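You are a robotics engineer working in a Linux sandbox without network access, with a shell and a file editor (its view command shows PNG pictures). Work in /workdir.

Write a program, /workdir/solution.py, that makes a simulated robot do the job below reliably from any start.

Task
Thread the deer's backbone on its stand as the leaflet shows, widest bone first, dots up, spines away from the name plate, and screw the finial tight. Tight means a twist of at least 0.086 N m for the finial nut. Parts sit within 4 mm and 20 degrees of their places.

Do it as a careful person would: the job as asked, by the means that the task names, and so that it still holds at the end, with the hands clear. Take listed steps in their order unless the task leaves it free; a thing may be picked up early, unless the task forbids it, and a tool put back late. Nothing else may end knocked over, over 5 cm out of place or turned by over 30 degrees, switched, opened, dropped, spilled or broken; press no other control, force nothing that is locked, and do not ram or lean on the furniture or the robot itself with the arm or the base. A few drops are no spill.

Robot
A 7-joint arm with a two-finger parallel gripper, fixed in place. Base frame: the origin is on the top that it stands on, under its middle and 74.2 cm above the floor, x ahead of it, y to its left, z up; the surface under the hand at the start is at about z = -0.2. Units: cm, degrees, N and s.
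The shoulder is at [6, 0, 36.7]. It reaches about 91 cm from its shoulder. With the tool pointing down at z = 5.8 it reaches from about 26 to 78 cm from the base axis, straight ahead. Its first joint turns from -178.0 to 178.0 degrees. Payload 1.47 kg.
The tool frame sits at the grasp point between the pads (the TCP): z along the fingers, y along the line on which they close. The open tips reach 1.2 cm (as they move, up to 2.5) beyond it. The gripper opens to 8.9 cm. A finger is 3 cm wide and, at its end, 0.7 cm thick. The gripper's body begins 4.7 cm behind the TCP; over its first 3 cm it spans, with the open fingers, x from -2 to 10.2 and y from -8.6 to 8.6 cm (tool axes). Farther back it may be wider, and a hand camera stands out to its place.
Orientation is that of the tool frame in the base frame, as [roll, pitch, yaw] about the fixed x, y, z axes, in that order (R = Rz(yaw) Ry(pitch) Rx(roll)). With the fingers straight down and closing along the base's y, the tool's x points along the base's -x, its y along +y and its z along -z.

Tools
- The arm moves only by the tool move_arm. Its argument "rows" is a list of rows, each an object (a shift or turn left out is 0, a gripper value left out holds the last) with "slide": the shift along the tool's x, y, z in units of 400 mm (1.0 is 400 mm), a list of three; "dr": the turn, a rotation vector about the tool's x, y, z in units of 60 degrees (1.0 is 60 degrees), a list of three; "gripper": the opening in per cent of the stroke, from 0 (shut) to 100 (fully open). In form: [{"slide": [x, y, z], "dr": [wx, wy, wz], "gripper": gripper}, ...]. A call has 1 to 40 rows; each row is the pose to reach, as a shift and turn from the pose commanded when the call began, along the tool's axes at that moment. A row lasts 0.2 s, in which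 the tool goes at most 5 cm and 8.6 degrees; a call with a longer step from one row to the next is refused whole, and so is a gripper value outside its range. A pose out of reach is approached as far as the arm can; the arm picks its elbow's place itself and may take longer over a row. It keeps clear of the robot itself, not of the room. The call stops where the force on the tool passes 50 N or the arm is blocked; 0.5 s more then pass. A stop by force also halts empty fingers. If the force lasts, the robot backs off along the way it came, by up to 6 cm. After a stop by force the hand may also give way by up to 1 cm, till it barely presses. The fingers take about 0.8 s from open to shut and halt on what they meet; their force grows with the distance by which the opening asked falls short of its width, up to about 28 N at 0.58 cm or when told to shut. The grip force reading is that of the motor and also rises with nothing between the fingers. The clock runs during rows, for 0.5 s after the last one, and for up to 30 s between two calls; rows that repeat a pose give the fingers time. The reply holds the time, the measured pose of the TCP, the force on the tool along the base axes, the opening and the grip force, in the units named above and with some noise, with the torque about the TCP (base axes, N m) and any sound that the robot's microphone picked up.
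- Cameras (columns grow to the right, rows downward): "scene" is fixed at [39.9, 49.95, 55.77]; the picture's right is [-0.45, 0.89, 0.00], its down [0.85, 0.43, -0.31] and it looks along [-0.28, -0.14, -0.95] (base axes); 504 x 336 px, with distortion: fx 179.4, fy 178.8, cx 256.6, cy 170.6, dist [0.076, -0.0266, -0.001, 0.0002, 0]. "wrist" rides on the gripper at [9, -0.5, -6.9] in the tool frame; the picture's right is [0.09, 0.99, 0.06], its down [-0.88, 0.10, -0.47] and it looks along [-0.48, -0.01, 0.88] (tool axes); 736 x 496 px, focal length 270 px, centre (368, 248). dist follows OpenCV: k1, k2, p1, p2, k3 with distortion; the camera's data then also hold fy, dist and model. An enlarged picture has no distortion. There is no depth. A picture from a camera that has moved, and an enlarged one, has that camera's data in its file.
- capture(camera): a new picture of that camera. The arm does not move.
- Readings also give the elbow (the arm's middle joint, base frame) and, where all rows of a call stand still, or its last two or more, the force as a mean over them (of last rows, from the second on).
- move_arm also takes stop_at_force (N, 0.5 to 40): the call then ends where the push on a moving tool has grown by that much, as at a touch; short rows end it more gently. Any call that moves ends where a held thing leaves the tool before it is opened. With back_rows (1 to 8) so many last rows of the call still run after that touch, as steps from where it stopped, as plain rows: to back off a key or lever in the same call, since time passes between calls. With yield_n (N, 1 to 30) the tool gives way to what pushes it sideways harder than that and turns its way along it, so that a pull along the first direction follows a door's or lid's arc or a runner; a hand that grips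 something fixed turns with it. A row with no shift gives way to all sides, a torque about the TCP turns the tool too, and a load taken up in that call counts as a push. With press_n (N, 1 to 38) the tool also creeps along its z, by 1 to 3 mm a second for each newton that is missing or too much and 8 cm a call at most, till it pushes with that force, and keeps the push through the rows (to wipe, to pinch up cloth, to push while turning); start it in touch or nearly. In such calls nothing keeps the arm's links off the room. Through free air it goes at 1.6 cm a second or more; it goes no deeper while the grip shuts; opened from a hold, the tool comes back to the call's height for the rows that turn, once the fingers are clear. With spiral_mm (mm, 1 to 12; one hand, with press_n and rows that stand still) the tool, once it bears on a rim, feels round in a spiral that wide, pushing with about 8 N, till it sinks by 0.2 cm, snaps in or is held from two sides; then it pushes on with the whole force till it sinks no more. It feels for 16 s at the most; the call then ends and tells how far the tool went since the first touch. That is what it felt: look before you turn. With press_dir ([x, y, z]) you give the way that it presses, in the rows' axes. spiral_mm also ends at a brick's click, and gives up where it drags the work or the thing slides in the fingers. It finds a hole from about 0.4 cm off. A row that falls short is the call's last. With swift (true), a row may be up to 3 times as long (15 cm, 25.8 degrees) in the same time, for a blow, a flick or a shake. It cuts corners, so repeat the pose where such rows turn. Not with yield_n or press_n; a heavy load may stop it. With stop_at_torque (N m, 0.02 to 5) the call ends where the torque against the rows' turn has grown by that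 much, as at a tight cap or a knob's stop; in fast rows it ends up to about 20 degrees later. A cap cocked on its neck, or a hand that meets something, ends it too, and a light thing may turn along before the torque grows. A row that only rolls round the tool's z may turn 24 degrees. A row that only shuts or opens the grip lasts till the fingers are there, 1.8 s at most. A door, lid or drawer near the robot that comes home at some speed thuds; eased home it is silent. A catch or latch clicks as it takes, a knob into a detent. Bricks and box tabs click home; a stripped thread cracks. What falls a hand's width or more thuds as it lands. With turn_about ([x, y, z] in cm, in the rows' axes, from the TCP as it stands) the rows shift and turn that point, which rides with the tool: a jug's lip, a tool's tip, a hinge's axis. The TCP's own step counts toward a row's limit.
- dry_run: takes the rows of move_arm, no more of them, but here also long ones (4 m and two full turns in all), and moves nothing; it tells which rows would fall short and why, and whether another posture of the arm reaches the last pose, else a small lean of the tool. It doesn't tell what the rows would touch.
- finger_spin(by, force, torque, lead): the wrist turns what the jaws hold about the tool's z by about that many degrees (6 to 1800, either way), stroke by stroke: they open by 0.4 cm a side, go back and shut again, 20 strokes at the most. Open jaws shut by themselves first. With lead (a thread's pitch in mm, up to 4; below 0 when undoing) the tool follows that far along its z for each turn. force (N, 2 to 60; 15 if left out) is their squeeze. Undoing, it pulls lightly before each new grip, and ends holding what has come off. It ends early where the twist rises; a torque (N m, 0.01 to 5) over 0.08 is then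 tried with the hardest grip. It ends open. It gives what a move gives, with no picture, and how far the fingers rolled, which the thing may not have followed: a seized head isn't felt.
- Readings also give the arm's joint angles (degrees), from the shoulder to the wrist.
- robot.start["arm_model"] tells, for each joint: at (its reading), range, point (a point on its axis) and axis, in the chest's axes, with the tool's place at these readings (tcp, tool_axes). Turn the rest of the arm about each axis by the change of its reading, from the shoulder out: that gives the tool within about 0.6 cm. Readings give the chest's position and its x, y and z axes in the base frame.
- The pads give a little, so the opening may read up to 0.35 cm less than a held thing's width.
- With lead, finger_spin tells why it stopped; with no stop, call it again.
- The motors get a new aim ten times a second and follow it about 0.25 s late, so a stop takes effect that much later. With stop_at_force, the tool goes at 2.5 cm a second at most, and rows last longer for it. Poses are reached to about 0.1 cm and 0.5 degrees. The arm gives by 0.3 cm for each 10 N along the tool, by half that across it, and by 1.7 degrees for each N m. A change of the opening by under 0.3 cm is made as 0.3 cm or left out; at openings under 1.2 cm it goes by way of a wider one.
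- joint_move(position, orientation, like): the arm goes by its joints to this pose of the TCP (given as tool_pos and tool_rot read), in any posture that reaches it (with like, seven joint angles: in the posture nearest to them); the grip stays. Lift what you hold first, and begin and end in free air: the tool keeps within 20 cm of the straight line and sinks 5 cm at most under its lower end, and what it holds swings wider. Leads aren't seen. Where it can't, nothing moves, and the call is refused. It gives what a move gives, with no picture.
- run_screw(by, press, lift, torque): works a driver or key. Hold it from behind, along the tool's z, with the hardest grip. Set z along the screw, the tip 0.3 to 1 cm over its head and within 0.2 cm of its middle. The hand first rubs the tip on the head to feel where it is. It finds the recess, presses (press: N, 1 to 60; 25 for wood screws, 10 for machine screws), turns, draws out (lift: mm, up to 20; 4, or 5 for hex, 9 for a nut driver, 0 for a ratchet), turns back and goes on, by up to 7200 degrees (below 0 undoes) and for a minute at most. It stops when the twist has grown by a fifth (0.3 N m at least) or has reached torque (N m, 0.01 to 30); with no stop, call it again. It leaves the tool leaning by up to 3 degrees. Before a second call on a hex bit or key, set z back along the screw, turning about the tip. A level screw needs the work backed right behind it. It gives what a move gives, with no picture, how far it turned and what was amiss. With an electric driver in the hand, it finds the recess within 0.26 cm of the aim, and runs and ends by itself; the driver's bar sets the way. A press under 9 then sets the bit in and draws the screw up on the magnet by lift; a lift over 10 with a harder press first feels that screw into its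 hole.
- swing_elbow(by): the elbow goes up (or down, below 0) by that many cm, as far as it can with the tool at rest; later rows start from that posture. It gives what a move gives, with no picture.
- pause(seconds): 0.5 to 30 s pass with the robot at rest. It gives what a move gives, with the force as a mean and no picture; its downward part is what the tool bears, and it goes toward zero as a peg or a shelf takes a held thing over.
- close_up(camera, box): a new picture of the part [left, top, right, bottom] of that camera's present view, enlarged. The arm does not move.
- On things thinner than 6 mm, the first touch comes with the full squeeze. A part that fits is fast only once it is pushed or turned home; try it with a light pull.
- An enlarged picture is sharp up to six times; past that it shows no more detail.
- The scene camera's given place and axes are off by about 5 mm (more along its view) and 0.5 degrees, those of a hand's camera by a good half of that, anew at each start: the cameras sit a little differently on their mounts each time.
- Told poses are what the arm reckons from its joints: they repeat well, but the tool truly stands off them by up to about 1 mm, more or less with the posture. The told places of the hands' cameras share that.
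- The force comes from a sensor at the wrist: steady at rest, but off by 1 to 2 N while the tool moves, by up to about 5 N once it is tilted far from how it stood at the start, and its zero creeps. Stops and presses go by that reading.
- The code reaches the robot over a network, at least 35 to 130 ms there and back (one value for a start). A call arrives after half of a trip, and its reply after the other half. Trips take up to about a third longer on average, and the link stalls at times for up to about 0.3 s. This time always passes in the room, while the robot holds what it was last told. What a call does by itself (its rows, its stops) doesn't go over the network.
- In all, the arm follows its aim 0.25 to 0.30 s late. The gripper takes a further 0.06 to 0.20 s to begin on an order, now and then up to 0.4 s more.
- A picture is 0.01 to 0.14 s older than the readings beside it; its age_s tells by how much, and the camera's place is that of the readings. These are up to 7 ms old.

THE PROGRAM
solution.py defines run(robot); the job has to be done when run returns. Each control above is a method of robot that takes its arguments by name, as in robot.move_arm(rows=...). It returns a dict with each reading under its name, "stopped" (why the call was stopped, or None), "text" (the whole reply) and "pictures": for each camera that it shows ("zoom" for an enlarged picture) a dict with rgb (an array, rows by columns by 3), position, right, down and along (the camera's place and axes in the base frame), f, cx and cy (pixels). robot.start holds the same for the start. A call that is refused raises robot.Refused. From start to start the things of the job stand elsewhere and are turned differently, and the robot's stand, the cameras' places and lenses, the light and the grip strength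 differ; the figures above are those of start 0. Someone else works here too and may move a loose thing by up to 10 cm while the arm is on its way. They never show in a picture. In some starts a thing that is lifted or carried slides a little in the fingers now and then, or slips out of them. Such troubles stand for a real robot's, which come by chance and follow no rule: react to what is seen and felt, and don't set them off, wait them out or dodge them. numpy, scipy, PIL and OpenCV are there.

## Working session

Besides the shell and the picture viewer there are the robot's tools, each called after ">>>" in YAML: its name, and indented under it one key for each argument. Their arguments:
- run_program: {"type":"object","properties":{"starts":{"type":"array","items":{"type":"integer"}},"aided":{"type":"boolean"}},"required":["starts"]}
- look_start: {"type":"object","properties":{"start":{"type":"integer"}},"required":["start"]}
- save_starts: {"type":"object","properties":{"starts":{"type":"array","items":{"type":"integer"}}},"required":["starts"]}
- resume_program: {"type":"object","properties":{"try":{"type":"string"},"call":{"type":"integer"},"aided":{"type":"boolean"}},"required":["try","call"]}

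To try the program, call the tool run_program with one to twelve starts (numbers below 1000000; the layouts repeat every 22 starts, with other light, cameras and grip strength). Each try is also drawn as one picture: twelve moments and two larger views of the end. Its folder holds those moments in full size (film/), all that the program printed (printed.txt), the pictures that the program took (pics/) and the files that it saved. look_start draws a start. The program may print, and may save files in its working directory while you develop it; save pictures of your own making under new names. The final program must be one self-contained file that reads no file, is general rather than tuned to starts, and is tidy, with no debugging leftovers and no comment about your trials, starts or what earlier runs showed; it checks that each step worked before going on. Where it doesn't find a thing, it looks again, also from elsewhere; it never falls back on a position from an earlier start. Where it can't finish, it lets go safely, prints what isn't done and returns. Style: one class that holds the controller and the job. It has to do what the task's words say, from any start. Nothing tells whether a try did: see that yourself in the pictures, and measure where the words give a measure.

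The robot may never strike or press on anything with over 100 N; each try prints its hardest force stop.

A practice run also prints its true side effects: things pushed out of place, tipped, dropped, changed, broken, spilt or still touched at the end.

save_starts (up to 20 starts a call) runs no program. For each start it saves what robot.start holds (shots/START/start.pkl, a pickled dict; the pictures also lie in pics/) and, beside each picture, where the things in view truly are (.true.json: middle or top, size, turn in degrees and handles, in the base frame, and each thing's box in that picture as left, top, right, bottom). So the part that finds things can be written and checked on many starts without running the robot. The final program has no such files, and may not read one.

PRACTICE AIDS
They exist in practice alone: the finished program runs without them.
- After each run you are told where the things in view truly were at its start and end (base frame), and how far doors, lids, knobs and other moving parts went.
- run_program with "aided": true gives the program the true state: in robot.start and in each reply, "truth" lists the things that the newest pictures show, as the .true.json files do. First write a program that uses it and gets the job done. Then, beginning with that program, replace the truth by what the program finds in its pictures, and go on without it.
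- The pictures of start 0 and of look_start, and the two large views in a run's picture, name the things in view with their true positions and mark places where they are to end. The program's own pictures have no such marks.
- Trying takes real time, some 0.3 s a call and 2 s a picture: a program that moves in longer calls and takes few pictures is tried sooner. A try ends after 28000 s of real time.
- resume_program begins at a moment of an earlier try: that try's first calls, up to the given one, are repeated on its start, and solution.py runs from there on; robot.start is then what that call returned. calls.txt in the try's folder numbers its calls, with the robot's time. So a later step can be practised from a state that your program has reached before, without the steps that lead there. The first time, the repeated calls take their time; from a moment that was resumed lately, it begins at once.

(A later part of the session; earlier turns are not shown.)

View /workdir/v/scene0.png

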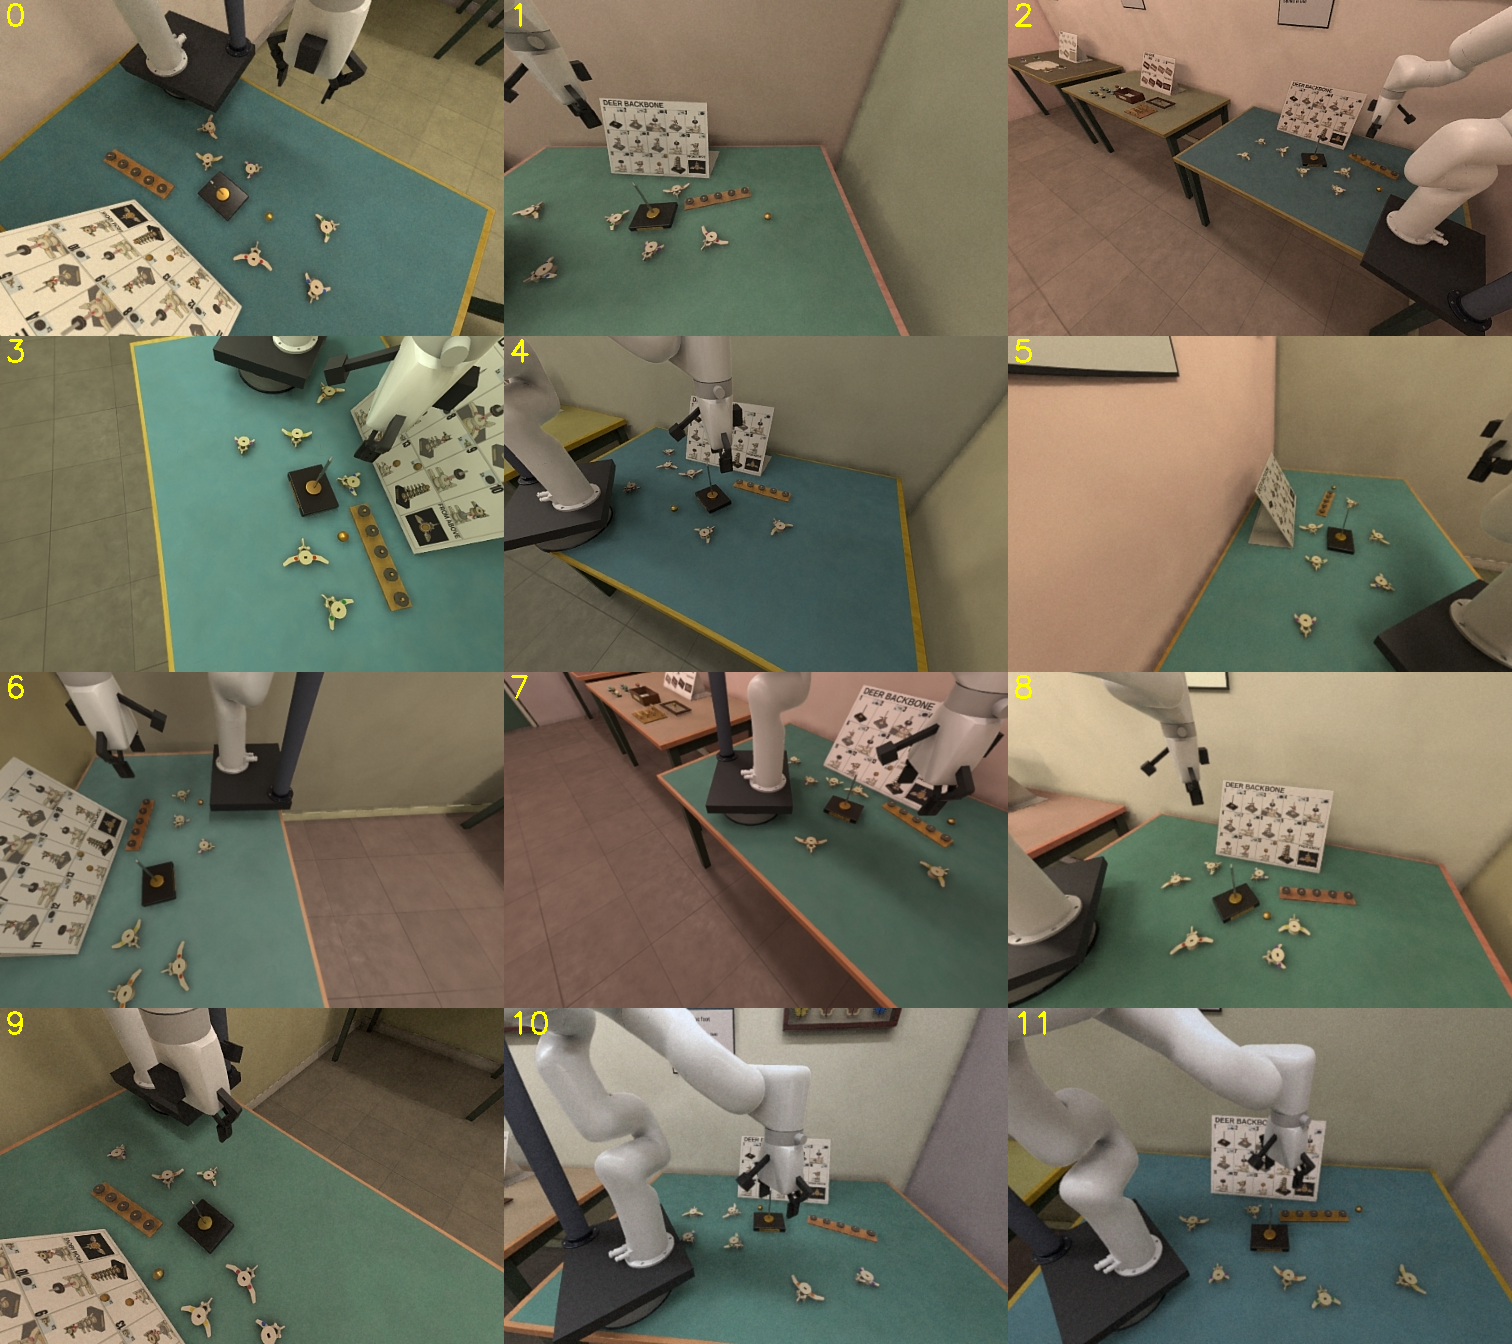

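View /workdir/v/wrist0.png

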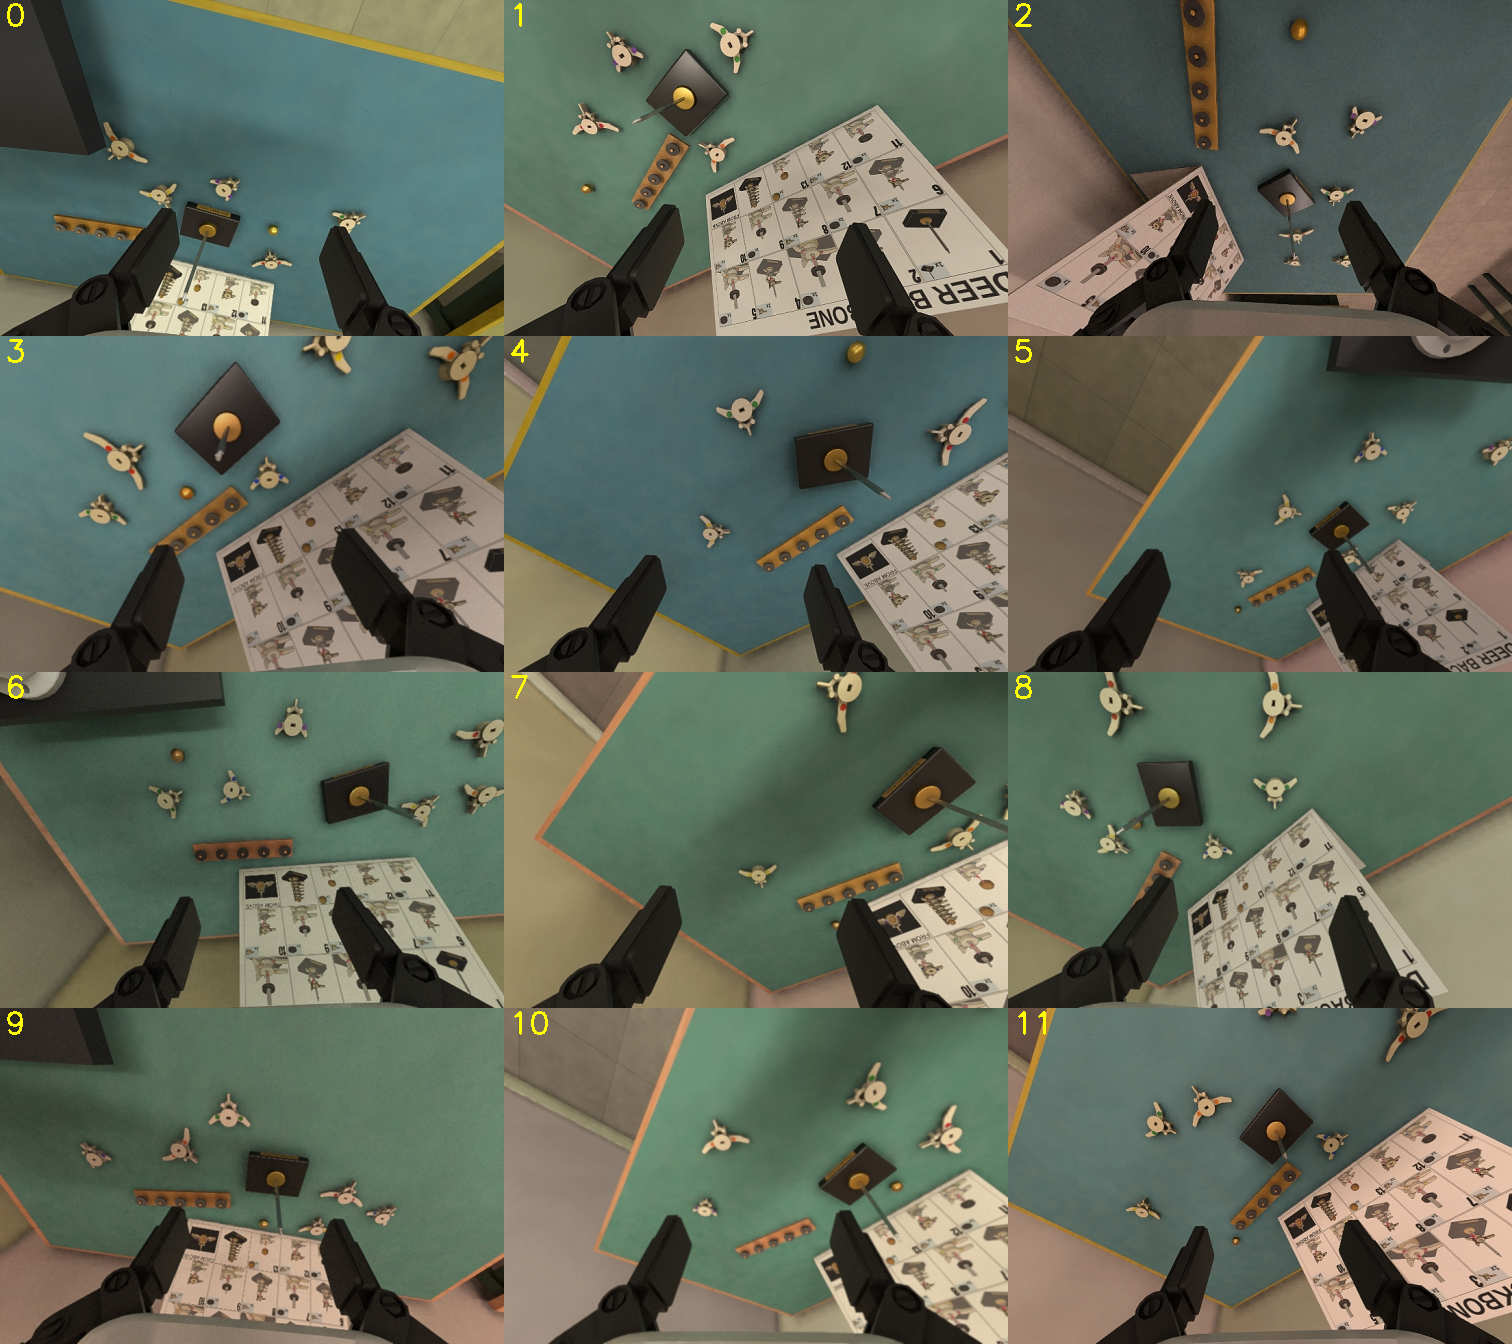

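```bash
cd /workdir; python3 -c "
import json
for s in (1,22,23,2,24):
  print(s)
  for x in json.load(open(f'shots/{s}/pics/000_scene.true.json'))['things']: print('  ',{k:v for k,v in x.items() if k!='box'})
"
```

```text
1
   {'name': 'red-dotted vertebra', 'centre': [51.3, -34.2, 0.1], 'size': [10.7, 6.2, 1.8], 'yaw': 99.0, 'tilt': 0, 'foot_top_z': [-0.8, 1.0]}
   {'name': 'felt disc', 'centre': [56.2, -17.1, 1.1], 'size': [2.9, 2.9, 0.5], 'yaw': -34.0, 'tilt': 0, 'foot_top_z': [0.8, 1.3]}
   {'name': 'orange-dotted vertebra', 'centre': [56.0, -9.0, 0.1], 'size': [9.8, 6.1, 1.8], 'yaw': 153.0, 'tilt': 0, 'foot_top_z': [-0.8, 1.0]}
   {'name': 'felt disc', 'centre': [60.4, -19.9, 1.1], 'size': [2.9, 2.9, 0.5], 'yaw': -34.0, 'tilt': 0, 'foot_top_z': [0.8, 1.3]}
   {'name': 'yellow-dotted vertebra', 'centre': [21.2, 20.0, 0.1], 'size': [8.8, 5.9, 1.8], 'yaw': -60.0, 'tilt': 0, 'foot_top_z': [-0.8, 1.0]}
   {'name': 'felt disc', 'centre': [64.5, -22.8, 1.1], 'size': [2.9, 2.9, 0.5], 'yaw': -34.0, 'tilt': 0, 'foot_top_z': [0.8, 1.3]}
   {'name': 'green-dotted vertebra', 'centre': [36.2, -3.8, 0.1], 'size': [7.9, 5.7, 1.8], 'yaw': 31.0, 'tilt': 0, 'foot_top_z': [-0.8, 1.0]}
   {'name': 'felt disc', 'centre': [68.7, -25.6, 1.1], 'size': [2.9, 2.9, 0.5], 'yaw': -34.0, 'tilt': 0, 'foot_top_z': [0.8, 1.3]}
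   {'name': 'blue-dotted vertebra', 'centre': [18.0, -7.8, 0.1], 'size': [6.9, 5.6, 1.8], 'yaw': 85.0, 'tilt': 0, 'foot_top_z': [-0.8, 1.0]}
   {'name': 'felt disc', 'centre': [72.8, -28.4, 1.1], 'size': [2.9, 2.9, 0.5], 'yaw': -34.0, 'tilt': 0, 'foot_top_z': [0.8, 1.3]}
   {'name': 'purple-dotted vertebra', 'centre': [38.5, -23.7, 0.1], 'size': [5.9, 5.4, 1.8], 'yaw': 118.0, 'tilt': 0, 'foot_top_z': [-0.8, 1.0]}
   {'name': 'finial nut', 'centre': [70.1, -41.9, 0.3], 'size': [2.4, 2.4, 2.1], 'yaw': 134.0, 'tilt': 0, 'foot_top_z': [-0.8, 1.3]}
   {'name': 'backbone leaflet', 'centre': [64.2, 10.6, 12.2], 'size': [41.0, 18.8, 25.9], 'yaw': -53.0, 'tilt': 0, 'foot_top_z': [-0.8, 25.1]}
   {'name': 'backbone stand', 'centre': [45.4, -13.0, 7.9], 'size': [12.6, 9.7, 17.4], 'yaw': -45.0, 'tilt': 0, 'foot_top_z': [-0.8, 16.6]}
   {'name': 'disc board', 'centre': [64.5, -22.8, 0.4], 'size': [24.1, 4.8, 2.5], 'yaw': -34.0, 'tilt': 0, 'foot_top_z': [-0.8, 1.7]}
22
   {'name': 'red-dotted vertebra', 'centre': [44.9, 51.7, 0.7], 'size': [10.8, 6.3, 1.9], 'yaw': 103.0, 'tilt': 0, 'foot_top_z': [-0.2, 1.6]}
   {'name': 'felt disc', 'centre': [41.6, 18.4, 1.7], 'size': [2.9, 2.9, 0.5], 'yaw': -94.0, 'tilt': 0, 'foot_top_z': [1.4, 1.9]}
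   {'name': 'orange-dotted vertebra', 'centre': [17.4, 18.4, 0.7], 'size': [9.9, 6.1, 1.9], 'yaw': -139.0, 'tilt': 0, 'foot_top_z': [-0.2, 1.6]}
   {'name': 'felt disc', 'centre': [41.3, 13.3, 1.7], 'size': [2.9, 2.9, 0.5], 'yaw': -94.0, 'tilt': 0, 'foot_top_z': [1.4, 1.9]}
   {'name': 'yellow-dotted vertebra', 'centre': [28.0, 25.6, 0.7], 'size': [8.9, 6.0, 1.9], 'yaw': -70.0, 'tilt': 0, 'foot_top_z': [-0.2, 1.6]}
   {'name': 'felt disc', 'centre': [40.9, 8.3, 1.7], 'size': [2.9, 2.9, 0.5], 'yaw': -94.0, 'tilt': 0, 'foot_top_z': [1.4, 1.9]}
   {'name': 'green-dotted vertebra', 'centre': [28.7, 67.4, 0.7], 'size': [7.9, 5.8, 1.9], 'yaw': 40.0, 'tilt': 0, 'foot_top_z': [-0.2, 1.6]}
   {'name': 'felt disc', 'centre': [40.6, 3.2, 1.7], 'size': [2.9, 2.9, 0.5], 'yaw': -94.0, 'tilt': 0, 'foot_top_z': [1.4, 1.9]}
   {'name': 'blue-dotted vertebra', 'centre': [45.5, 69.1, 0.7], 'size': [7.0, 5.6, 1.9], 'yaw': -92.0, 'tilt': 0, 'foot_top_z': [-0.2, 1.6]}
   {'name': 'felt disc', 'centre': [40.3, -1.8, 1.7], 'size': [2.9, 2.9, 0.5], 'yaw': -94.0, 'tilt': 0, 'foot_top_z': [1.4, 1.9]}
   {'name': 'purple-dotted vertebra', 'centre': [23.1, 40.0, 0.7], 'size': [6.0, 5.5, 1.9], 'yaw': 37.0, 'tilt': 0, 'foot_top_z': [-0.2, 1.6]}
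   {'name': 'finial nut', 'centre': [34.3, 50.9, 0.8], 'size': [2.4, 2.4, 2.1], 'yaw': -45.0, 'tilt': 0, 'foot_top_z': [-0.2, 1.9]}
   {'name': 'disc board', 'centre': [40.9, 8.3, 1.0], 'size': [24.4, 4.9, 2.5], 'yaw': -94.0, 'tilt': 0, 'foot_top_z': [-0.2, 2.3]}
   {'name': 'backbone stand', 'centre': [34.9, 35.7, 8.5], 'size': [12.7, 9.7, 17.5], 'yaw': -103.0, 'tilt': 0, 'foot_top_z': [-0.2, 17.3]}
   {'name': 'backbone leaflet', 'centre': [62.2, 31.4, 13.3], 'size': [42.8, 19.6, 27.0], 'yaw': -102.0, 'tilt': 0, 'foot_top_z': [-0.2, 26.8]}
23
   {'name': 'red-dotted vertebra', 'centre': [51.3, -34.2, 0.1], 'size': [10.7, 6.2, 1.8], 'yaw': 99.0, 'tilt': 0, 'foot_top_z': [-0.8, 1.0]}
   {'name': 'felt disc', 'centre': [56.2, -17.1, 1.1], 'size': [2.9, 2.9, 0.5], 'yaw': -34.0, 'tilt': 0, 'foot_top_z': [0.8, 1.3]}
   {'name': 'orange-dotted vertebra', 'centre': [56.0, -9.0, 0.1], 'size': [9.8, 6.1, 1.8], 'yaw': 153.0, 'tilt': 0, 'foot_top_z': [-0.8, 1.0]}
   {'name': 'felt disc', 'centre': [60.4, -19.9, 1.1], 'size': [2.9, 2.9, 0.5], 'yaw': -34.0, 'tilt': 0, 'foot_top_z': [0.8, 1.3]}
   {'name': 'yellow-dotted vertebra', 'centre': [21.2, 20.0, 0.1], 'size': [8.8, 5.9, 1.8], 'yaw': -60.0, 'tilt': 0, 'foot_top_z': [-0.8, 1.0]}
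   {'name': 'felt disc', 'centre': [64.5, -22.8, 1.1], 'size': [2.9, 2.9, 0.5], 'yaw': -34.0, 'tilt': 0, 'foot_top_z': [0.8, 1.3]}
   {'name': 'green-dotted vertebra', 'centre': [36.2, -3.8, 0.1], 'size': [7.9, 5.7, 1.8], 'yaw': 31.0, 'tilt': 0, 'foot_top_z': [-0.8, 1.0]}
   {'name': 'felt disc', 'centre': [68.7, -25.6, 1.1], 'size': [2.9, 2.9, 0.5], 'yaw': -34.0, 'tilt': 0, 'foot_top_z': [0.8, 1.3]}
   {'name': 'blue-dotted vertebra', 'centre': [18.0, -7.8, 0.1], 'size': [6.9, 5.6, 1.8], 'yaw': 85.0, 'tilt': 0, 'foot_top_z': [-0.8, 1.0]}
   {'name': 'felt disc', 'centre': [72.8, -28.4, 1.1], 'size': [2.9, 2.9, 0.5], 'yaw': -34.0, 'tilt': 0, 'foot_top_z': [0.8, 1.3]}
   {'name': 'purple-dotted vertebra', 'centre': [38.5, -23.7, 0.1], 'size': [5.9, 5.4, 1.8], 'yaw': 118.0, 'tilt': 0, 'foot_top_z': [-0.8, 1.0]}
   {'name': 'finial nut', 'centre': [70.1, -41.9, 0.3], 'size': [2.4, 2.4, 2.1], 'yaw': 134.0, 'tilt': 0, 'foot_top_z': [-0.8, 1.3]}
   {'name': 'backbone stand', 'centre': [45.4, -13.0, 7.9], 'size': [12.6, 9.7, 17.4], 'yaw': -45.0, 'tilt': 0, 'foot_top_z': [-0.8, 16.6]}
   {'name': 'disc board', 'centre': [64.5, -22.8, 0.4], 'size': [24.1, 4.8, 2.5], 'yaw': -34.0, 'tilt': 0, 'foot_top_z': [-0.8, 1.7]}
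2
   {'name': 'red-dotted vertebra', 'centre': [70.0, -20.0, 0.9], 'size': [11.1, 6.4, 1.9], 'yaw': -75.0, 'tilt': 0, 'foot_top_z': [-0.1, 1.8]}
   {'name': 'felt disc', 'centre': [35.3, -42.7, 1.9], 'size': [3.0, 3.0, 0.5], 'yaw': 171.0, 'tilt': 0, 'foot_top_z': [1.6, 2.1]}
   {'name': 'orange-dotted vertebra', 'centre': [33.5, -25.1, 0.9], 'size': [10.1, 6.3, 1.9], 'yaw': 58.0, 'tilt': 0, 'foot_top_z': [-0.1, 1.8]}
   {'name': 'felt disc', 'centre': [30.2, -41.9, 1.9], 'size': [3.0, 3.0, 0.5], 'yaw': 171.0, 'tilt': 0, 'foot_top_z': [1.6, 2.1]}
   {'name': 'yellow-dotted vertebra', 'centre': [83.7, -3.1, 0.9], 'size': [9.1, 6.1, 1.9], 'yaw': -173.0, 'tilt': 0, 'foot_top_z': [-0.1, 1.8]}
   {'name': 'felt disc', 'centre': [25.1, -41.1, 1.9], 'size': [3.0, 3.0, 0.5], 'yaw': 171.0, 'tilt': 0, 'foot_top_z': [1.6, 2.1]}
   {'name': 'green-dotted vertebra', 'centre': [51.7, -11.9, 0.9], 'size': [8.1, 5.9, 1.9], 'yaw': -90.0, 'tilt': 0, 'foot_top_z': [-0.1, 1.8]}
   {'name': 'felt disc', 'centre': [20.0, -40.2, 1.9], 'size': [3.0, 3.0, 0.5], 'yaw': 171.0, 'tilt': 0, 'foot_top_z': [1.6, 2.1]}
   {'name': 'blue-dotted vertebra', 'centre': [85.6, -20.8, 0.9], 'size': [7.1, 5.8, 1.9], 'yaw': -165.0, 'tilt': 0, 'foot_top_z': [-0.1, 1.8]}
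   {'name': 'felt disc', 'centre': [14.9, -39.4, 1.9], 'size': [3.0, 3.0, 0.5], 'yaw': 171.0, 'tilt': 0, 'foot_top_z': [1.6, 2.1]}
   {'name': 'purple-dotted vertebra', 'centre': [32.3, -11.2, 0.9], 'size': [6.1, 5.6, 1.9], 'yaw': -109.0, 'tilt': 0, 'foot_top_z': [-0.1, 1.8]}
   {'name': 'finial nut', 'centre': [17.3, -24.1, 1.0], 'size': [2.5, 2.5, 2.2], 'yaw': 97.0, 'tilt': 0, 'foot_top_z': [-0.1, 2.1]}
   {'name': 'disc board', 'centre': [25.1, -41.1, 1.2], 'size': [24.9, 5.0, 2.6], 'yaw': 171.0, 'tilt': 0, 'foot_top_z': [-0.1, 2.5]}
   {'name': 'backbone stand', 'centre': [51.1, -24.3, 8.9], 'size': [12.9, 10.0, 17.9], 'yaw': -144.0, 'tilt': 0, 'foot_top_z': [-0.1, 17.8]}
24
   {'name': 'red-dotted vertebra', 'centre': [70.0, -20.0, 0.9], 'size': [11.1, 6.4, 1.9], 'yaw': -75.0, 'tilt': 0, 'foot_top_z': [-0.1, 1.8]}
   {'name': 'felt disc', 'centre': [35.3, -42.7, 1.9], 'size': [3.0, 3.0, 0.5], 'yaw': 171.0, 'tilt': 0, 'foot_top_z': [1.6, 2.1]}
   {'name': 'orange-dotted vertebra', 'centre': [33.5, -25.1, 0.9], 'size': [10.1, 6.3, 1.9], 'yaw': 58.0, 'tilt': 0, 'foot_top_z': [-0.1, 1.8]}
   {'name': 'felt disc', 'centre': [30.2, -41.9, 1.9], 'size': [3.0, 3.0, 0.5], 'yaw': 171.0, 'tilt': 0, 'foot_top_z': [1.6, 2.1]}
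   {'name': 'yellow-dotted vertebra', 'centre': [83.7, -3.1, 0.9], 'size': [9.1, 6.1, 1.9], 'yaw': -173.0, 'tilt': 0, 'foot_top_z': [-0.1, 1.8]}
   {'name': 'felt disc', 'centre': [25.1, -41.1, 1.9], 'size': [3.0, 3.0, 0.5], 'yaw': 171.0, 'tilt': 0, 'foot_top_z': [1.6, 2.1]}
   {'name': 'green-dotted vertebra', 'centre': [51.7, -11.9, 0.9], 'size': [8.1, 5.9, 1.9], 'yaw': -90.0, 'tilt': 0, 'foot_top_z': [-0.1, 1.8]}
   {'name': 'felt disc', 'centre': [20.0, -40.2, 1.9], 'size': [3.0, 3.0, 0.5], 'yaw': 171.0, 'tilt': 0, 'foot_top_z': [1.6, 2.1]}
   {'name': 'blue-dotted vertebra', 'centre': [85.6, -20.8, 0.9], 'size': [7.1, 5.8, 1.9], 'yaw': -165.0, 'tilt': 0, 'foot_top_z': [-0.1, 1.8]}
   {'name': 'felt disc', 'centre': [14.9, -39.4, 1.9], 'size': [3.0, 3.0, 0.5], 'yaw': 171.0, 'tilt': 0, 'foot_top_z': [1.6, 2.1]}
   {'name': 'purple-dotted vertebra', 'centre': [32.3, -11.2, 0.9], 'size': [6.1, 5.6, 1.9], 'yaw': -109.0, 'tilt': 0, 'foot_top_z': [-0.1, 1.8]}
   {'name': 'finial nut', 'centre': [17.3, -24.1, 1.0], 'size': [2.5, 2.5, 2.2], 'yaw': 97.0, 'tilt': 0, 'foot_top_z': [-0.1, 2.1]}
   {'name': 'backbone stand', 'centre': [51.1, -24.3, 8.9], 'size': [12.9, 10.0, 17.9], 'yaw': -144.0, 'tilt': 0, 'foot_top_z': [-0.1, 17.8]}
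```

View /workdir/v/scene1.png

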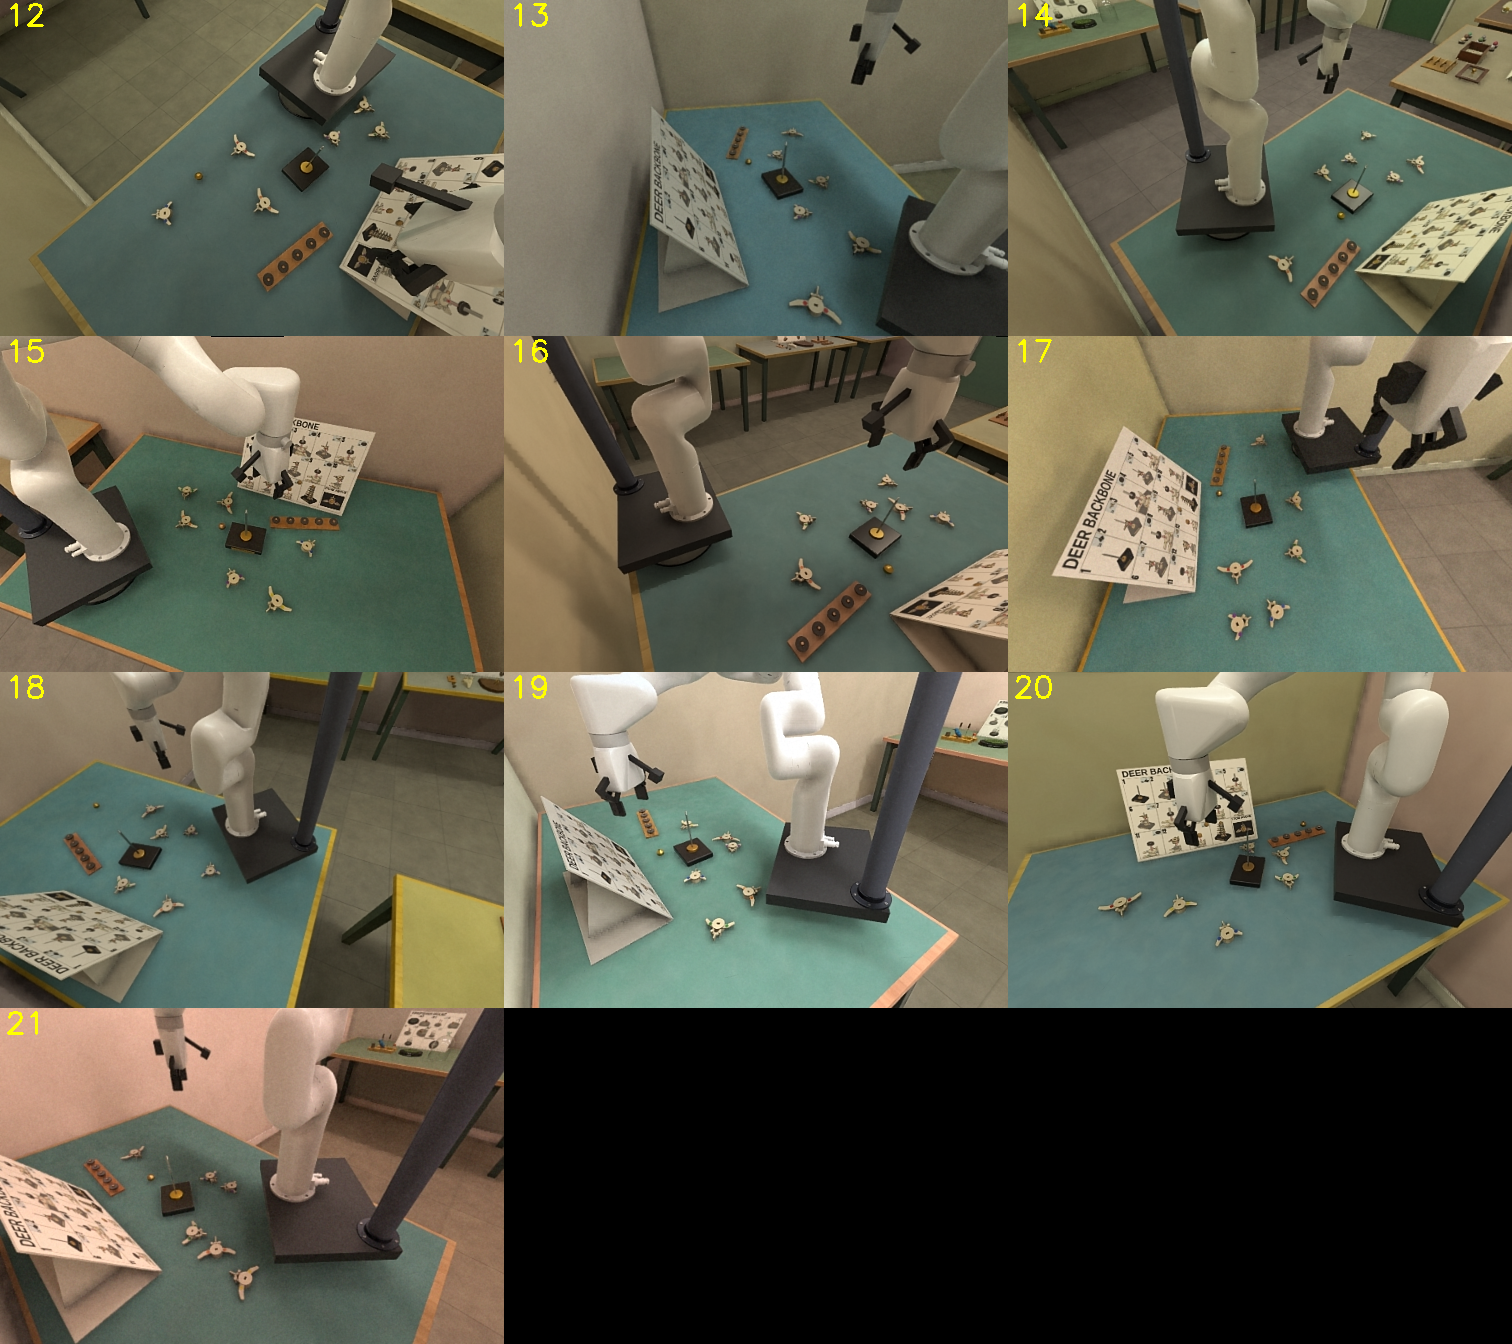

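```bash
cd /workdir; cat > m2.py <<'E'
import pickle,cv2,numpy as np,json
from scipy.spatial.transform import Rotation as R
np.set_printoptions(precision=2,suppress=True,linewidth=200)
for s in range(40):
    d=pickle.load(open(f'shots/{s}/start.pkl','rb'))
    Rt=R.from_euler('xyz',d['tool_rot'],degrees=True).as_matrix()
    w=d['pictures']['wrist']
    print(s,Rt.T@(w['position']-d['tool_pos']),Rt.T@w['right'],Rt.T@w['along'],w['f'],w['rgb'].shape,[k for k in w if k not in('position','right','down','along','f','cx','cy','age_s','rgb')], d['pictures']['scene']['rgb'].shape)
L={}
for s in range(40):
    for c in('scene','wrist'):
        for x in json.load(open(f'shots/{s}/pics/000_{c}.true.json'))['things']:
            L.setdefault(s%22,{})[(x['name'],tuple(x['centre']))]=x
for s in range(22):
    T=list(L[s].values())
    g=lambda n:[x for x in T if n in x['name']]
    r=lambda x:np.hypot(x['centre'][0]-6,x['centre'][1])
    print(s,len(T),'stand',g('stand')[0]['size'],g('stand')[0]['foot_top_z'],'r%.0f'%r(g('stand')[0]),'vert r',[int(r(x)) for x in g('vert')],'disc',[int(r(x)) for x in g('felt')],'nut',int(r(g('nut')[0])),g('nut')[0]['size'],[x['size'] for x in g('leaf')],[x['size'][0] for x in g('vert')])
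pickle.dump(L,open('layouts.pkl','wb'))
E
python3 m2.py
```

```text
0 [ 8.94 -0.47 -6.95] [0.09 0.99 0.06] [-0.48 -0.01  0.88] 270.5 (496, 736, 3) [] (336, 504, 3)
1 [ 8.38 -0.06 -6.4 ] [0.06 1.   0.07] [-0.5  -0.03  0.86] 284.1 (496, 736, 3) [] (336, 504, 3)
2 [ 8.94 -0.38 -6.68] [-0.04  1.    0.06] [-0.55 -0.07  0.83] 235.6 (496, 736, 3) [] (336, 504, 3)
3 [ 8.31 -0.35 -6.49] [-0.05  1.   -0.07] [-0.52  0.03  0.85] 268.3 (496, 736, 3) [] (336, 504, 3)
4 [ 9.34  0.14 -6.76] [0.07 1.   0.01] [-0.47  0.03  0.88] 268.9 (496, 736, 3) [] (336, 504, 3)
5 [ 8.82  0.51 -6.82] [ 0.04  1.   -0.04] [-0.47  0.06  0.88] 261.3 (496, 736, 3) [] (336, 504, 3)
6 [ 8.83 -0.04 -6.75] [-0.07  1.   -0.  ] [-0.44 -0.03  0.9 ] 254.9 (496, 736, 3) [] (336, 504, 3)
7 [ 8.57 -0.4  -6.53] [0.04 1.   0.05] [-0.49 -0.03  0.87] 283.7 (496, 736, 3) [] (336, 504, 3)
8 [ 8.64 -0.25 -6.9 ] [0.09 1.   0.04] [-0.49  0.01  0.87] 295.7 (496, 736, 3) [] (336, 504, 3)
9 [ 8.98 -0.41 -7.02] [0.05 1.   0.06] [-0.54 -0.02  0.84] 265.9 (496, 736, 3) [] (336, 504, 3)
10 [ 9.25  0.48 -6.42] [-0.07  1.    0.03] [-0.57 -0.06  0.82] 281.8 (496, 736, 3) [] (336, 504, 3)
11 [ 9.17 -0.16 -6.84] [-0.05  1.   -0.  ] [-0.46 -0.02  0.89] 246.8 (496, 736, 3) [] (336, 504, 3)
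12 [ 8.93 -0.13 -6.93] [-0.    1.   -0.08] [-0.52  0.07  0.85] 289.9 (496, 736, 3) [] (336, 504, 3)
13 [ 9.13  0.45 -6.49] [-0.08  1.   -0.04] [-0.46 -0.    0.89] 258.3 (496, 736, 3) [] (336, 504, 3)
14 [ 9.39  0.14 -6.83] [-0.06  1.   -0.03] [-0.54 -0.01  0.84] 256.6 (496, 736, 3) [] (336, 504, 3)
15 [ 9.   -0.51 -6.88] [-0.01  1.    0.06] [-0.46 -0.06  0.88] 289.6 (496, 736, 3) [] (336, 504, 3)
16 [ 9.33  0.34 -6.86] [ 0.04  1.   -0.01] [-0.56  0.03  0.83] 287.1 (496, 736, 3) [] (336, 504, 3)
17 [ 8.96 -0.03 -6.62] [-0.06  1.   -0.01] [-0.55 -0.03  0.83] 260.6 (496, 736, 3) [] (336, 504, 3)
18 [ 9.29  0.5  -6.74] [ 0.03  1.   -0.02] [-0.56  0.03  0.83] 263.5 (496, 736, 3) [] (336, 504, 3)
19 [ 8.83  0.47 -6.41] [0.07 1.   0.07] [-0.47 -0.03  0.88] 263.0 (496, 736, 3) [] (336, 504, 3)
20 [ 8.64 -0.22 -6.72] [-0.05  0.99 -0.1 ] [-0.47  0.06  0.88] 273.6 (496, 736, 3) [] (336, 504, 3)
21 [ 8.75  0.42 -6.66] [-0.01  1.    0.02] [-0.56 -0.02  0.83] 248.7 (496, 736, 3) [] (336, 504, 3)
22 [ 9.23 -0.54 -7.03] [-0.1   1.    0.01] [-0.45 -0.05  0.89] 246.5 (496, 736, 3) [] (336, 504, 3)
23 [ 8.53  0.46 -6.65] [0.04 1.   0.02] [-0.58  0.    0.81] 263.3 (496, 736, 3) [] (336, 504, 3)
24 [ 8.57 -0.24 -6.33] [-0.1   1.   -0.01] [-0.58 -0.05  0.81] 249.7 (496, 736, 3) [] (336, 504, 3)
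25 [ 9.15 -0.46 -6.89] [-0.06  1.    0.03] [-0.48 -0.05  0.88] 268.4 (496, 736, 3) [] (336, 504, 3)
26 [ 9.06 -0.26 -6.46] [-0.06  0.99 -0.09] [-0.49  0.04  0.87] 253.0 (496, 736, 3) [] (336, 504, 3)
27 [ 8.96 -0.43 -6.59] [ 0.06  1.   -0.02] [-0.52  0.05  0.85] 286.0 (496, 736, 3) [] (336, 504, 3)
28 [ 8.53 -0.35 -6.75] [0.09 0.99 0.04] [-0.45  0.01  0.89] 290.0 (496, 736, 3) [] (336, 504, 3)
29 [ 8.91 -0.41 -6.76] [0.08 1.   0.05] [-0.51  0.    0.86] 276.5 (496, 736, 3) [] (336, 504, 3)
30 [ 8.69  0.17 -6.52] [-0.05  1.   -0.06] [-0.53  0.03  0.85] 288.5 (496, 736, 3) [] (336, 504, 3)
31 [ 8.48 -0.01 -6.42] [-0.06  1.    0.01] [-0.45 -0.04  0.89] 258.0 (496, 736, 3) [] (336, 504, 3)
32 [ 8.62 -0.53 -6.53] [-0.08  1.   -0.04] [-0.48  0.    0.88] 274.1 (496, 736, 3) [] (336, 504, 3)
33 [ 9.32 -0.14 -6.88] [-0.01  1.   -0.09] [-0.56  0.06  0.82] 235.9 (496, 736, 3) [] (336, 504, 3)
34 [ 9.2  -0.54 -7.  ] [-0.01  1.    0.04] [-0.49 -0.04  0.87] 264.4 (496, 736, 3) [] (336, 504, 3)
35 [ 9.16  0.43 -6.68] [0.07 1.   0.05] [-0.53 -0.01  0.85] 256.0 (496, 736, 3) [] (336, 504, 3)
36 [ 8.38 -0.64 -6.35] [-0.02  1.   -0.01] [-0.45  0.    0.89] 241.4 (496, 736, 3) [] (336, 504, 3)
37 [ 9.11 -0.57 -6.85] [-0.04  1.    0.02] [-0.49 -0.04  0.87] 260.3 (496, 736, 3) [] (336, 504, 3)
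38 [ 9.18 -0.37 -6.97] [-0.    1.    0.08] [-0.56 -0.06  0.82] 260.6 (496, 736, 3) [] (336, 504, 3)
39 [ 8.72 -0.5  -6.72] [-0.1   0.99 -0.02] [-0.45 -0.02  0.9 ] 248.7 (496, 736, 3) [] (336, 504, 3)
0 15 stand [12.7, 9.7, 17.5] [-0.2, 17.3] r46 vert r [64, 21, 33, 71, 79, 43] disc [40, 37, 35, 34, 34] nut 58 [2.4, 2.4, 2.1] [[42.8, 19.6, 27.0]] [10.8, 9.9, 8.9, 7.9, 7.0, 6.0]
1 15 stand [12.6, 9.7, 17.4] [-0.8, 16.6] r41 vert r [56, 50, 25, 30, 14, 40] disc [53, 57, 62, 67, 72] nut 76 [2.4, 2.4, 2.1] [[41.0, 18.8, 25.9]] [10.7, 9.8, 8.8, 7.9, 6.9, 5.9]
2 14 stand [12.9, 10.0, 17.9] [-0.1, 17.8] r51 vert r [67, 37, 77, 47, 82, 28] disc [51, 48, 45, 42, 40] nut 26 [2.5, 2.5, 2.2] [] [11.1, 10.1, 9.1, 8.1, 7.1, 6.1]
3 18 stand [12.7, 9.8, 17.6] [-0.5, 17.2] r43 vert r [58, 14, 26, 70, 42, 32, 70] disc [51, 56, 61, 66, 71, 51] nut 56 [2.5, 2.5, 2.2] [[43.4, 19.9, 27.4]] [10.9, 9.9, 9.0, 8.0, 7.0, 6.0, 8.0]
4 22 stand [12.7, 9.7, 17.5] [-0.3, 17.2] r42 vert r [38, 37, 65, 41, 16, 46, 38, 65, 41] disc [54, 58, 62, 66, 70, 54, 58, 62, 66, 70] nut 27 [2.4, 2.4, 2.1] [] [10.8, 9.9, 8.9, 7.9, 7.0, 6.0, 10.8, 8.9, 7.9]
5 15 stand [12.5, 9.6, 17.3] [-0.6, 16.7] r40 vert r [49, 63, 37, 37, 18, 35] disc [58, 62, 66, 70, 74] nut 80 [2.4, 2.4, 2.1] [[39.2, 18.0, 24.7]] [10.7, 9.8, 8.8, 7.8, 6.9, 5.9]
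6 15 stand [12.0, 9.2, 16.6] [-0.1, 16.5] r50 vert r [67, 74, 65, 22, 29, 33] disc [46, 42, 40, 37, 35] nut 17 [2.3, 2.3, 2.0] [[42.6, 19.5, 26.9]] [10.3, 9.4, 8.4, 7.5, 6.6, 5.7]
7 15 stand [12.1, 9.3, 16.8] [-0.5, 16.3] r28 vert r [25, 37, 57, 30, 32, 23] disc [45, 48, 51, 55, 59] nut 63 [2.3, 2.3, 2.1] [[45.3, 20.8, 28.6]] [10.4, 9.5, 8.5, 7.6, 6.7, 5.7]
8 15 stand [12.7, 9.7, 17.5] [-0.9, 16.7] r44 vert r [31, 29, 60, 42, 53, 54] disc [60, 65, 70, 75, 80] nut 52 [2.4, 2.4, 2.1] [[42.9, 19.7, 27.1]] [10.8, 9.9, 8.9, 7.9, 7.0, 6.0]
9 21 stand [12.2, 9.4, 16.9] [-0.5, 16.4] r53 vert r [68, 35, 71, 38, 80, 25, 68, 38, 80] disc [48, 45, 43, 41, 39, 45, 43] nut 61 [2.4, 2.4, 2.1] [[42.6, 19.5, 26.9]] [10.5, 9.5, 8.6, 7.7, 6.7, 5.8, 10.5, 7.7, 6.7]
10 18 stand [12.8, 9.8, 17.7] [-0.1, 17.5] r43 vert r [36, 43, 29, 26, 14, 62, 62] disc [60, 64, 67, 71, 75, 60, 76] nut 46 [2.5, 2.5, 2.2] [[43.6, 20.0, 27.5]] [10.9, 9.9, 9.0, 8.0, 7.0, 6.0, 6.0]
11 15 stand [12.8, 9.8, 17.7] [-0.2, 17.5] r39 vert r [19, 41, 74, 51, 38, 21] disc [48, 52, 57, 62, 67] nut 74 [2.5, 2.5, 2.2] [[41.8, 19.2, 26.4]] [10.9, 10.0, 9.0, 8.0, 7.0, 6.1]
12 15 stand [12.1, 9.3, 16.7] [-0.3, 16.4] r27 vert r [35, 43, 15, 22, 64, 15] disc [45, 48, 52, 55, 59] nut 50 [2.3, 2.3, 2.0] [[39.2, 18.0, 24.8]] [10.3, 9.4, 8.5, 7.5, 6.6, 5.7]
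13 16 stand [12.3, 9.4, 17.0] [-0.8, 16.2] r43 vert r [26, 68, 13, 34, 54, 30] disc [66, 69, 72, 75, 79, 72] nut 58 [2.4, 2.4, 2.1] [[42.5, 19.5, 26.9]] [10.5, 9.6, 8.6, 7.7, 6.7, 5.8]
14 15 stand [12.1, 9.3, 16.7] [-0.4, 16.3] r38 vert r [69, 22, 32, 65, 47, 56] disc [34, 33, 32, 32, 32] nut 31 [2.3, 2.3, 2.0] [[40.1, 18.4, 25.3]] [10.3, 9.4, 8.5, 7.6, 6.6, 5.7]
15 15 stand [12.8, 9.9, 17.8] [-0.9, 16.9] r41 vert r [39, 21, 51, 31, 62, 36] disc [53, 58, 63, 68, 73] nut 33 [2.5, 2.5, 2.2] [[42.2, 19.3, 26.6]] [11.0, 10.0, 9.0, 8.0, 7.1, 6.1]
16 16 stand [12.6, 9.7, 17.5] [-0.2, 17.3] r56 vert r [70, 35, 74, 36, 81, 58, 81] disc [50, 47, 46, 44, 44] nut 57 [2.4, 2.4, 2.1] [[42.6, 19.5, 26.9]] [10.8, 9.8, 8.9, 7.9, 6.9, 6.0, 6.9]
17 15 stand [12.2, 9.4, 16.9] [-0.2, 16.7] r40 vert r [61, 19, 30, 50, 66, 71] disc [42, 39, 38, 36, 36] nut 44 [2.4, 2.4, 2.1] [[40.4, 18.5, 25.5]] [10.5, 9.5, 8.6, 7.7, 6.7, 5.8]
18 13 stand [12.3, 9.5, 17.1] [-0.4, 16.7] r40 vert r [47, 35, 34, 46, 18, 23] disc [56, 59, 62, 66, 70] nut 71 [2.4, 2.4, 2.1] [] [10.6, 9.6, 8.7, 7.7, 6.8, 5.8]
19 15 stand [12.3, 9.5, 17.1] [-0.8, 16.3] r39 vert r [33, 18, 53, 32, 34, 27] disc [61, 65, 69, 73, 77] nut 50 [2.4, 2.4, 2.1] [[40.2, 18.4, 25.4]] [10.5, 9.6, 8.7, 7.7, 6.8, 5.8]
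20 14 stand [13.0, 10.0, 17.9] [-0.4, 17.5] r36 vert r [73, 25, 57, 24, 47, 38] disc [30, 27, 25, 24, 24] nut 30 [2.5, 2.5, 2.2] [[44.5, 20.4, 28.1]] [11.1, 10.1, 9.1, 8.1, 7.1, 6.1]
21 14 stand [12.7, 9.7, 17.5] [-0.4, 17.1] r36 vert r [63, 24, 26, 28, 28, 21] disc [57, 62, 66, 70, 75] nut 49 [2.4, 2.4, 2.1] [] [10.8, 9.9, 8.9, 7.9, 7.0, 6.0]
```

```bash
cd /workdir; cat > solution.py <<'E'
import numpy as np, cv2, time, pickle
def run(robot):
    s=robot.start
    print(dir(robot))
    print([k for k in s])
    def cu(cam,box,name):
        t=time.time()
        r=robot.close_up(camera=cam,box=box)
        p=r['pictures']['zoom']
        print(name,time.time()-t,r['text'],{k:(v if k!='rgb' else v.shape) for k,v in p.items()})
        cv2.imwrite(name+'.png',p['rgb'][...,::-1])
    cu('scene',[90,92,215,182],'leaf')
    cu('wrist',[290,230,460,380],'leaf2')
    cu('wrist',[270,20,390,120],'green')
    cu('wrist',[170,60,340,210],'stand')
    cu('wrist',[170,190,290,320],'board')
    t=time.time()
    r=robot.move_arm(rows=[{'slide':[0,0,-0.05]}])
    print(time.time()-t,r['text'],r.keys(),type(r['pictures']),list(r['pictures']))
    print({k:v for k,v in r.items() if k not in('pictures','text')})
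E
```

```text
(no output)
```

>>> run_program:
  starts: [1]
  aided: true

```text
start 1: the program ran to its end; ended at 1 s after 6 calls; force stops 0; side effects: none; picture: runs/004_start1/film.png
truly, at the start (base frame, cm): red-dotted vertebra middle [51.3, -34.2, 0.1], turned 99.0 degrees; felt disc middle [56.2, -17.1, 1.1], turned -34.0 degrees; orange-dotted vertebra middle [56.0, -9.0, 0.1], turned 153.0 degrees; felt disc middle [60.4, -19.9, 1.1], turned -34.0 degrees; yellow-dotted vertebra middle [21.2, 20.0, 0.1], turned -60.0 degrees; felt disc middle [64.5, -22.8, 1.1], turned -34.0 degrees; green-dotted vertebra middle [36.2, -3.8, 0.1], turned 31.0 degrees; felt disc middle [68.7, -25.6, 1.1], turned -34.0 degrees; blue-dotted vertebra middle [18.0, -7.8, 0.1], turned 85.0 degrees; felt disc middle [72.8, -28.4, 1.1], turned -34.0 degrees; purple-dotted vertebra middle [38.5, -23.7, 0.1], turned 118.0 degrees; finial nut middle [70.1, -41.9, 0.3], turned 134.0 degrees; backbone leaflet middle [64.2, 10.6, 12.2], turned -53.0 degrees; backbone stand middle [45.4, -13.0, 7.9], turned -45.0 degrees; disc board middle [64.5, -22.8, 0.4], turned -34.0 degrees
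truly, at the end (base frame, cm): red-dotted vertebra middle [51.3, -34.2, 0.1], turned 99.0 degrees; felt disc middle [56.2, -17.1, 1.1], turned -34.0 degrees; orange-dotted vertebra middle [56.0, -9.0, 0.1], turned 153.0 degrees; felt disc middle [60.4, -19.9, 1.1], turned -34.0 degrees; yellow-dotted vertebra middle [21.2, 20.0, 0.1], turned -60.0 degrees; felt disc middle [64.5, -22.8, 1.1], turned -34.0 degrees; green-dotted vertebra middle [36.2, -3.8, 0.1], turned 31.0 degrees; felt disc middle [68.7, -25.6, 1.1], turned -34.0 degrees; blue-dotted vertebra middle [18.0, -7.8, 0.1], turned 85.0 degrees; felt disc middle [72.8, -28.4, 1.1], turned -34.0 degrees; purple-dotted vertebra middle [38.5, -23.7, 0.1], turned 118.0 degrees; finial nut middle [70.1, -41.9, 0.3], turned 134.0 degrees; backbone leaflet middle [64.2, 10.6, 12.2], turned -53.0 degrees; backbone stand middle [45.4, -13.0, 7.9], turned -45.0 degrees
"joints allow a turn about the tool's z of", 'chest position', 'chest axes', 'truth', 'pictures']) <class 'dict'> []
{'stopped': None, 'clock': 1.1, 'tool_pos': [46.48, 2.11, 32.66], 'tool_rot': [179.9, 0.1, 179.8], 'contact_force': [-0.3, 0.0, 0.6], 'torque': [-0.02, -0.05, -0.01], 'grip_width': 8.88, 'grip_force': 0.1, 'joint angles': [-91.5, 48.0, 112.2, 126.5, -44.3, 80.0, -140.5], 'elbow': [10.31, -20.61, 57.81], "joints allow a turn about the tool's z of": [350.0, -50.0], 'chest position': [-0.0, 0.0, 36.68], 'chest axes': [[1.0, 0.0, 0.0], [0.0, 1.0, 0.0], [0.0, 0.0, 1.0]], 'truth': [{'name': 'red-dotted vertebra', 'centre': [51.3, -34.2, 0.1], 'size': [10.7, 6.2, 1.8], 'yaw': 99.0, 'tilt': 0, 'foot_top_z': [-0.8, 1.0]}, {'name': 'felt disc', 'centre': [56.2, -17.1, 1.1], 'size': [2.9, 2.9, 0.5], 'yaw': -34.0, 'tilt': 0, 'foot_top_z': [0.8, 1.3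]}, {'name': 'orange-dotted vertebra', 'centre': [56.0, -9.0, 0.1], 'size': [9.8, 6.1, 1.8], 'yaw': 153.0, 'tilt': 0, 'foot_top_z': [-0.8, 1.0]}, {'name': 'felt disc', 'centre': [60.4, -19.9, 1.1], 'size': [2.9, 2.9, 0.5], 'yaw': -34.0, 'tilt': 0, 'foot_top_z': [0.8, 1.3]}, {'name': 'yellow-dotted vertebra', 'centre': [21.2, 20.0, 0.1], 'size': [8.8, 5.9, 1.8], 'yaw': -60.0, 'tilt': 0, 'foot_top_z': [-0.8, 1.0]}, {'name': 'felt disc', 'centre': [64.5, -22.8, 1.1], 'size': [2.9, 2.9, 0.5], 'yaw': -34.0, 'tilt': 0, 'foot_top_z': [0.8, 1.3]}, {'name': 'green-dotted vertebra', 'centre': [36.2, -3.8, 0.1], 'size': [7.9, 5.7, 1.8], 'yaw': 31.0, 'tilt': 0, 'foot_top_z': [-0.8, 1.0]}, {'name': 'felt disc', 'centre': [68.7, -25.6, 1.1], 'size': [2.9, 2.9, 0.5], 'yaw': -34.0, 'tilt': 0, 'foot_top_z': [0.8, 1.3]}, {'name': 'blue-dotted vertebra', 'centre': [18.0, -7.8, 0.1], 'size': [6.9, 5.6, 1.8], 'yaw': 85.0, 'tilt': 0, 'foot_top_z': [-0.8, 1.0]}, {'name': 'felt disc', 'centre': [72.8, -28.4, 1.1], 'size': [2.9, 2.9, 0.5], 'yaw': -34.0, 'tilt': 0, 'foot_top_z': [0.8, 1.3]}, {'name': 'purple-dotted vertebra', 'centre': [38.5, -23.7, 0.1], 'size': [5.9, 5.4, 1.8], 'yaw': 118.0, 'tilt': 0, 'foot_top_z': [-0.8, 1.0]}, {'name': 'finial nut', 'centre': [70.1, -41.9, 0.3], 'size': [2.4, 2.4, 2.1], 'yaw': 134.0, 'tilt': 0, 'foot_top_z': [-0.8, 1.3]}, {'name': 'backbone leaflet', 'centre': [64.2, 10.6, 12.2], 'size': [41.0, 18.8, 25.9], 'yaw': -53.0, 'tilt': 0, 'foot_top_z': [-0.8, 25.1]}, {'name': 'backbone stand', 'centre': [45.4, -13.0, 7.9], 'size': [12.6, 9.7, 17.4], 'yaw': -45.0, 'tilt': 0, 'foot_top_z': [-0.8, 16.6]}]}
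```

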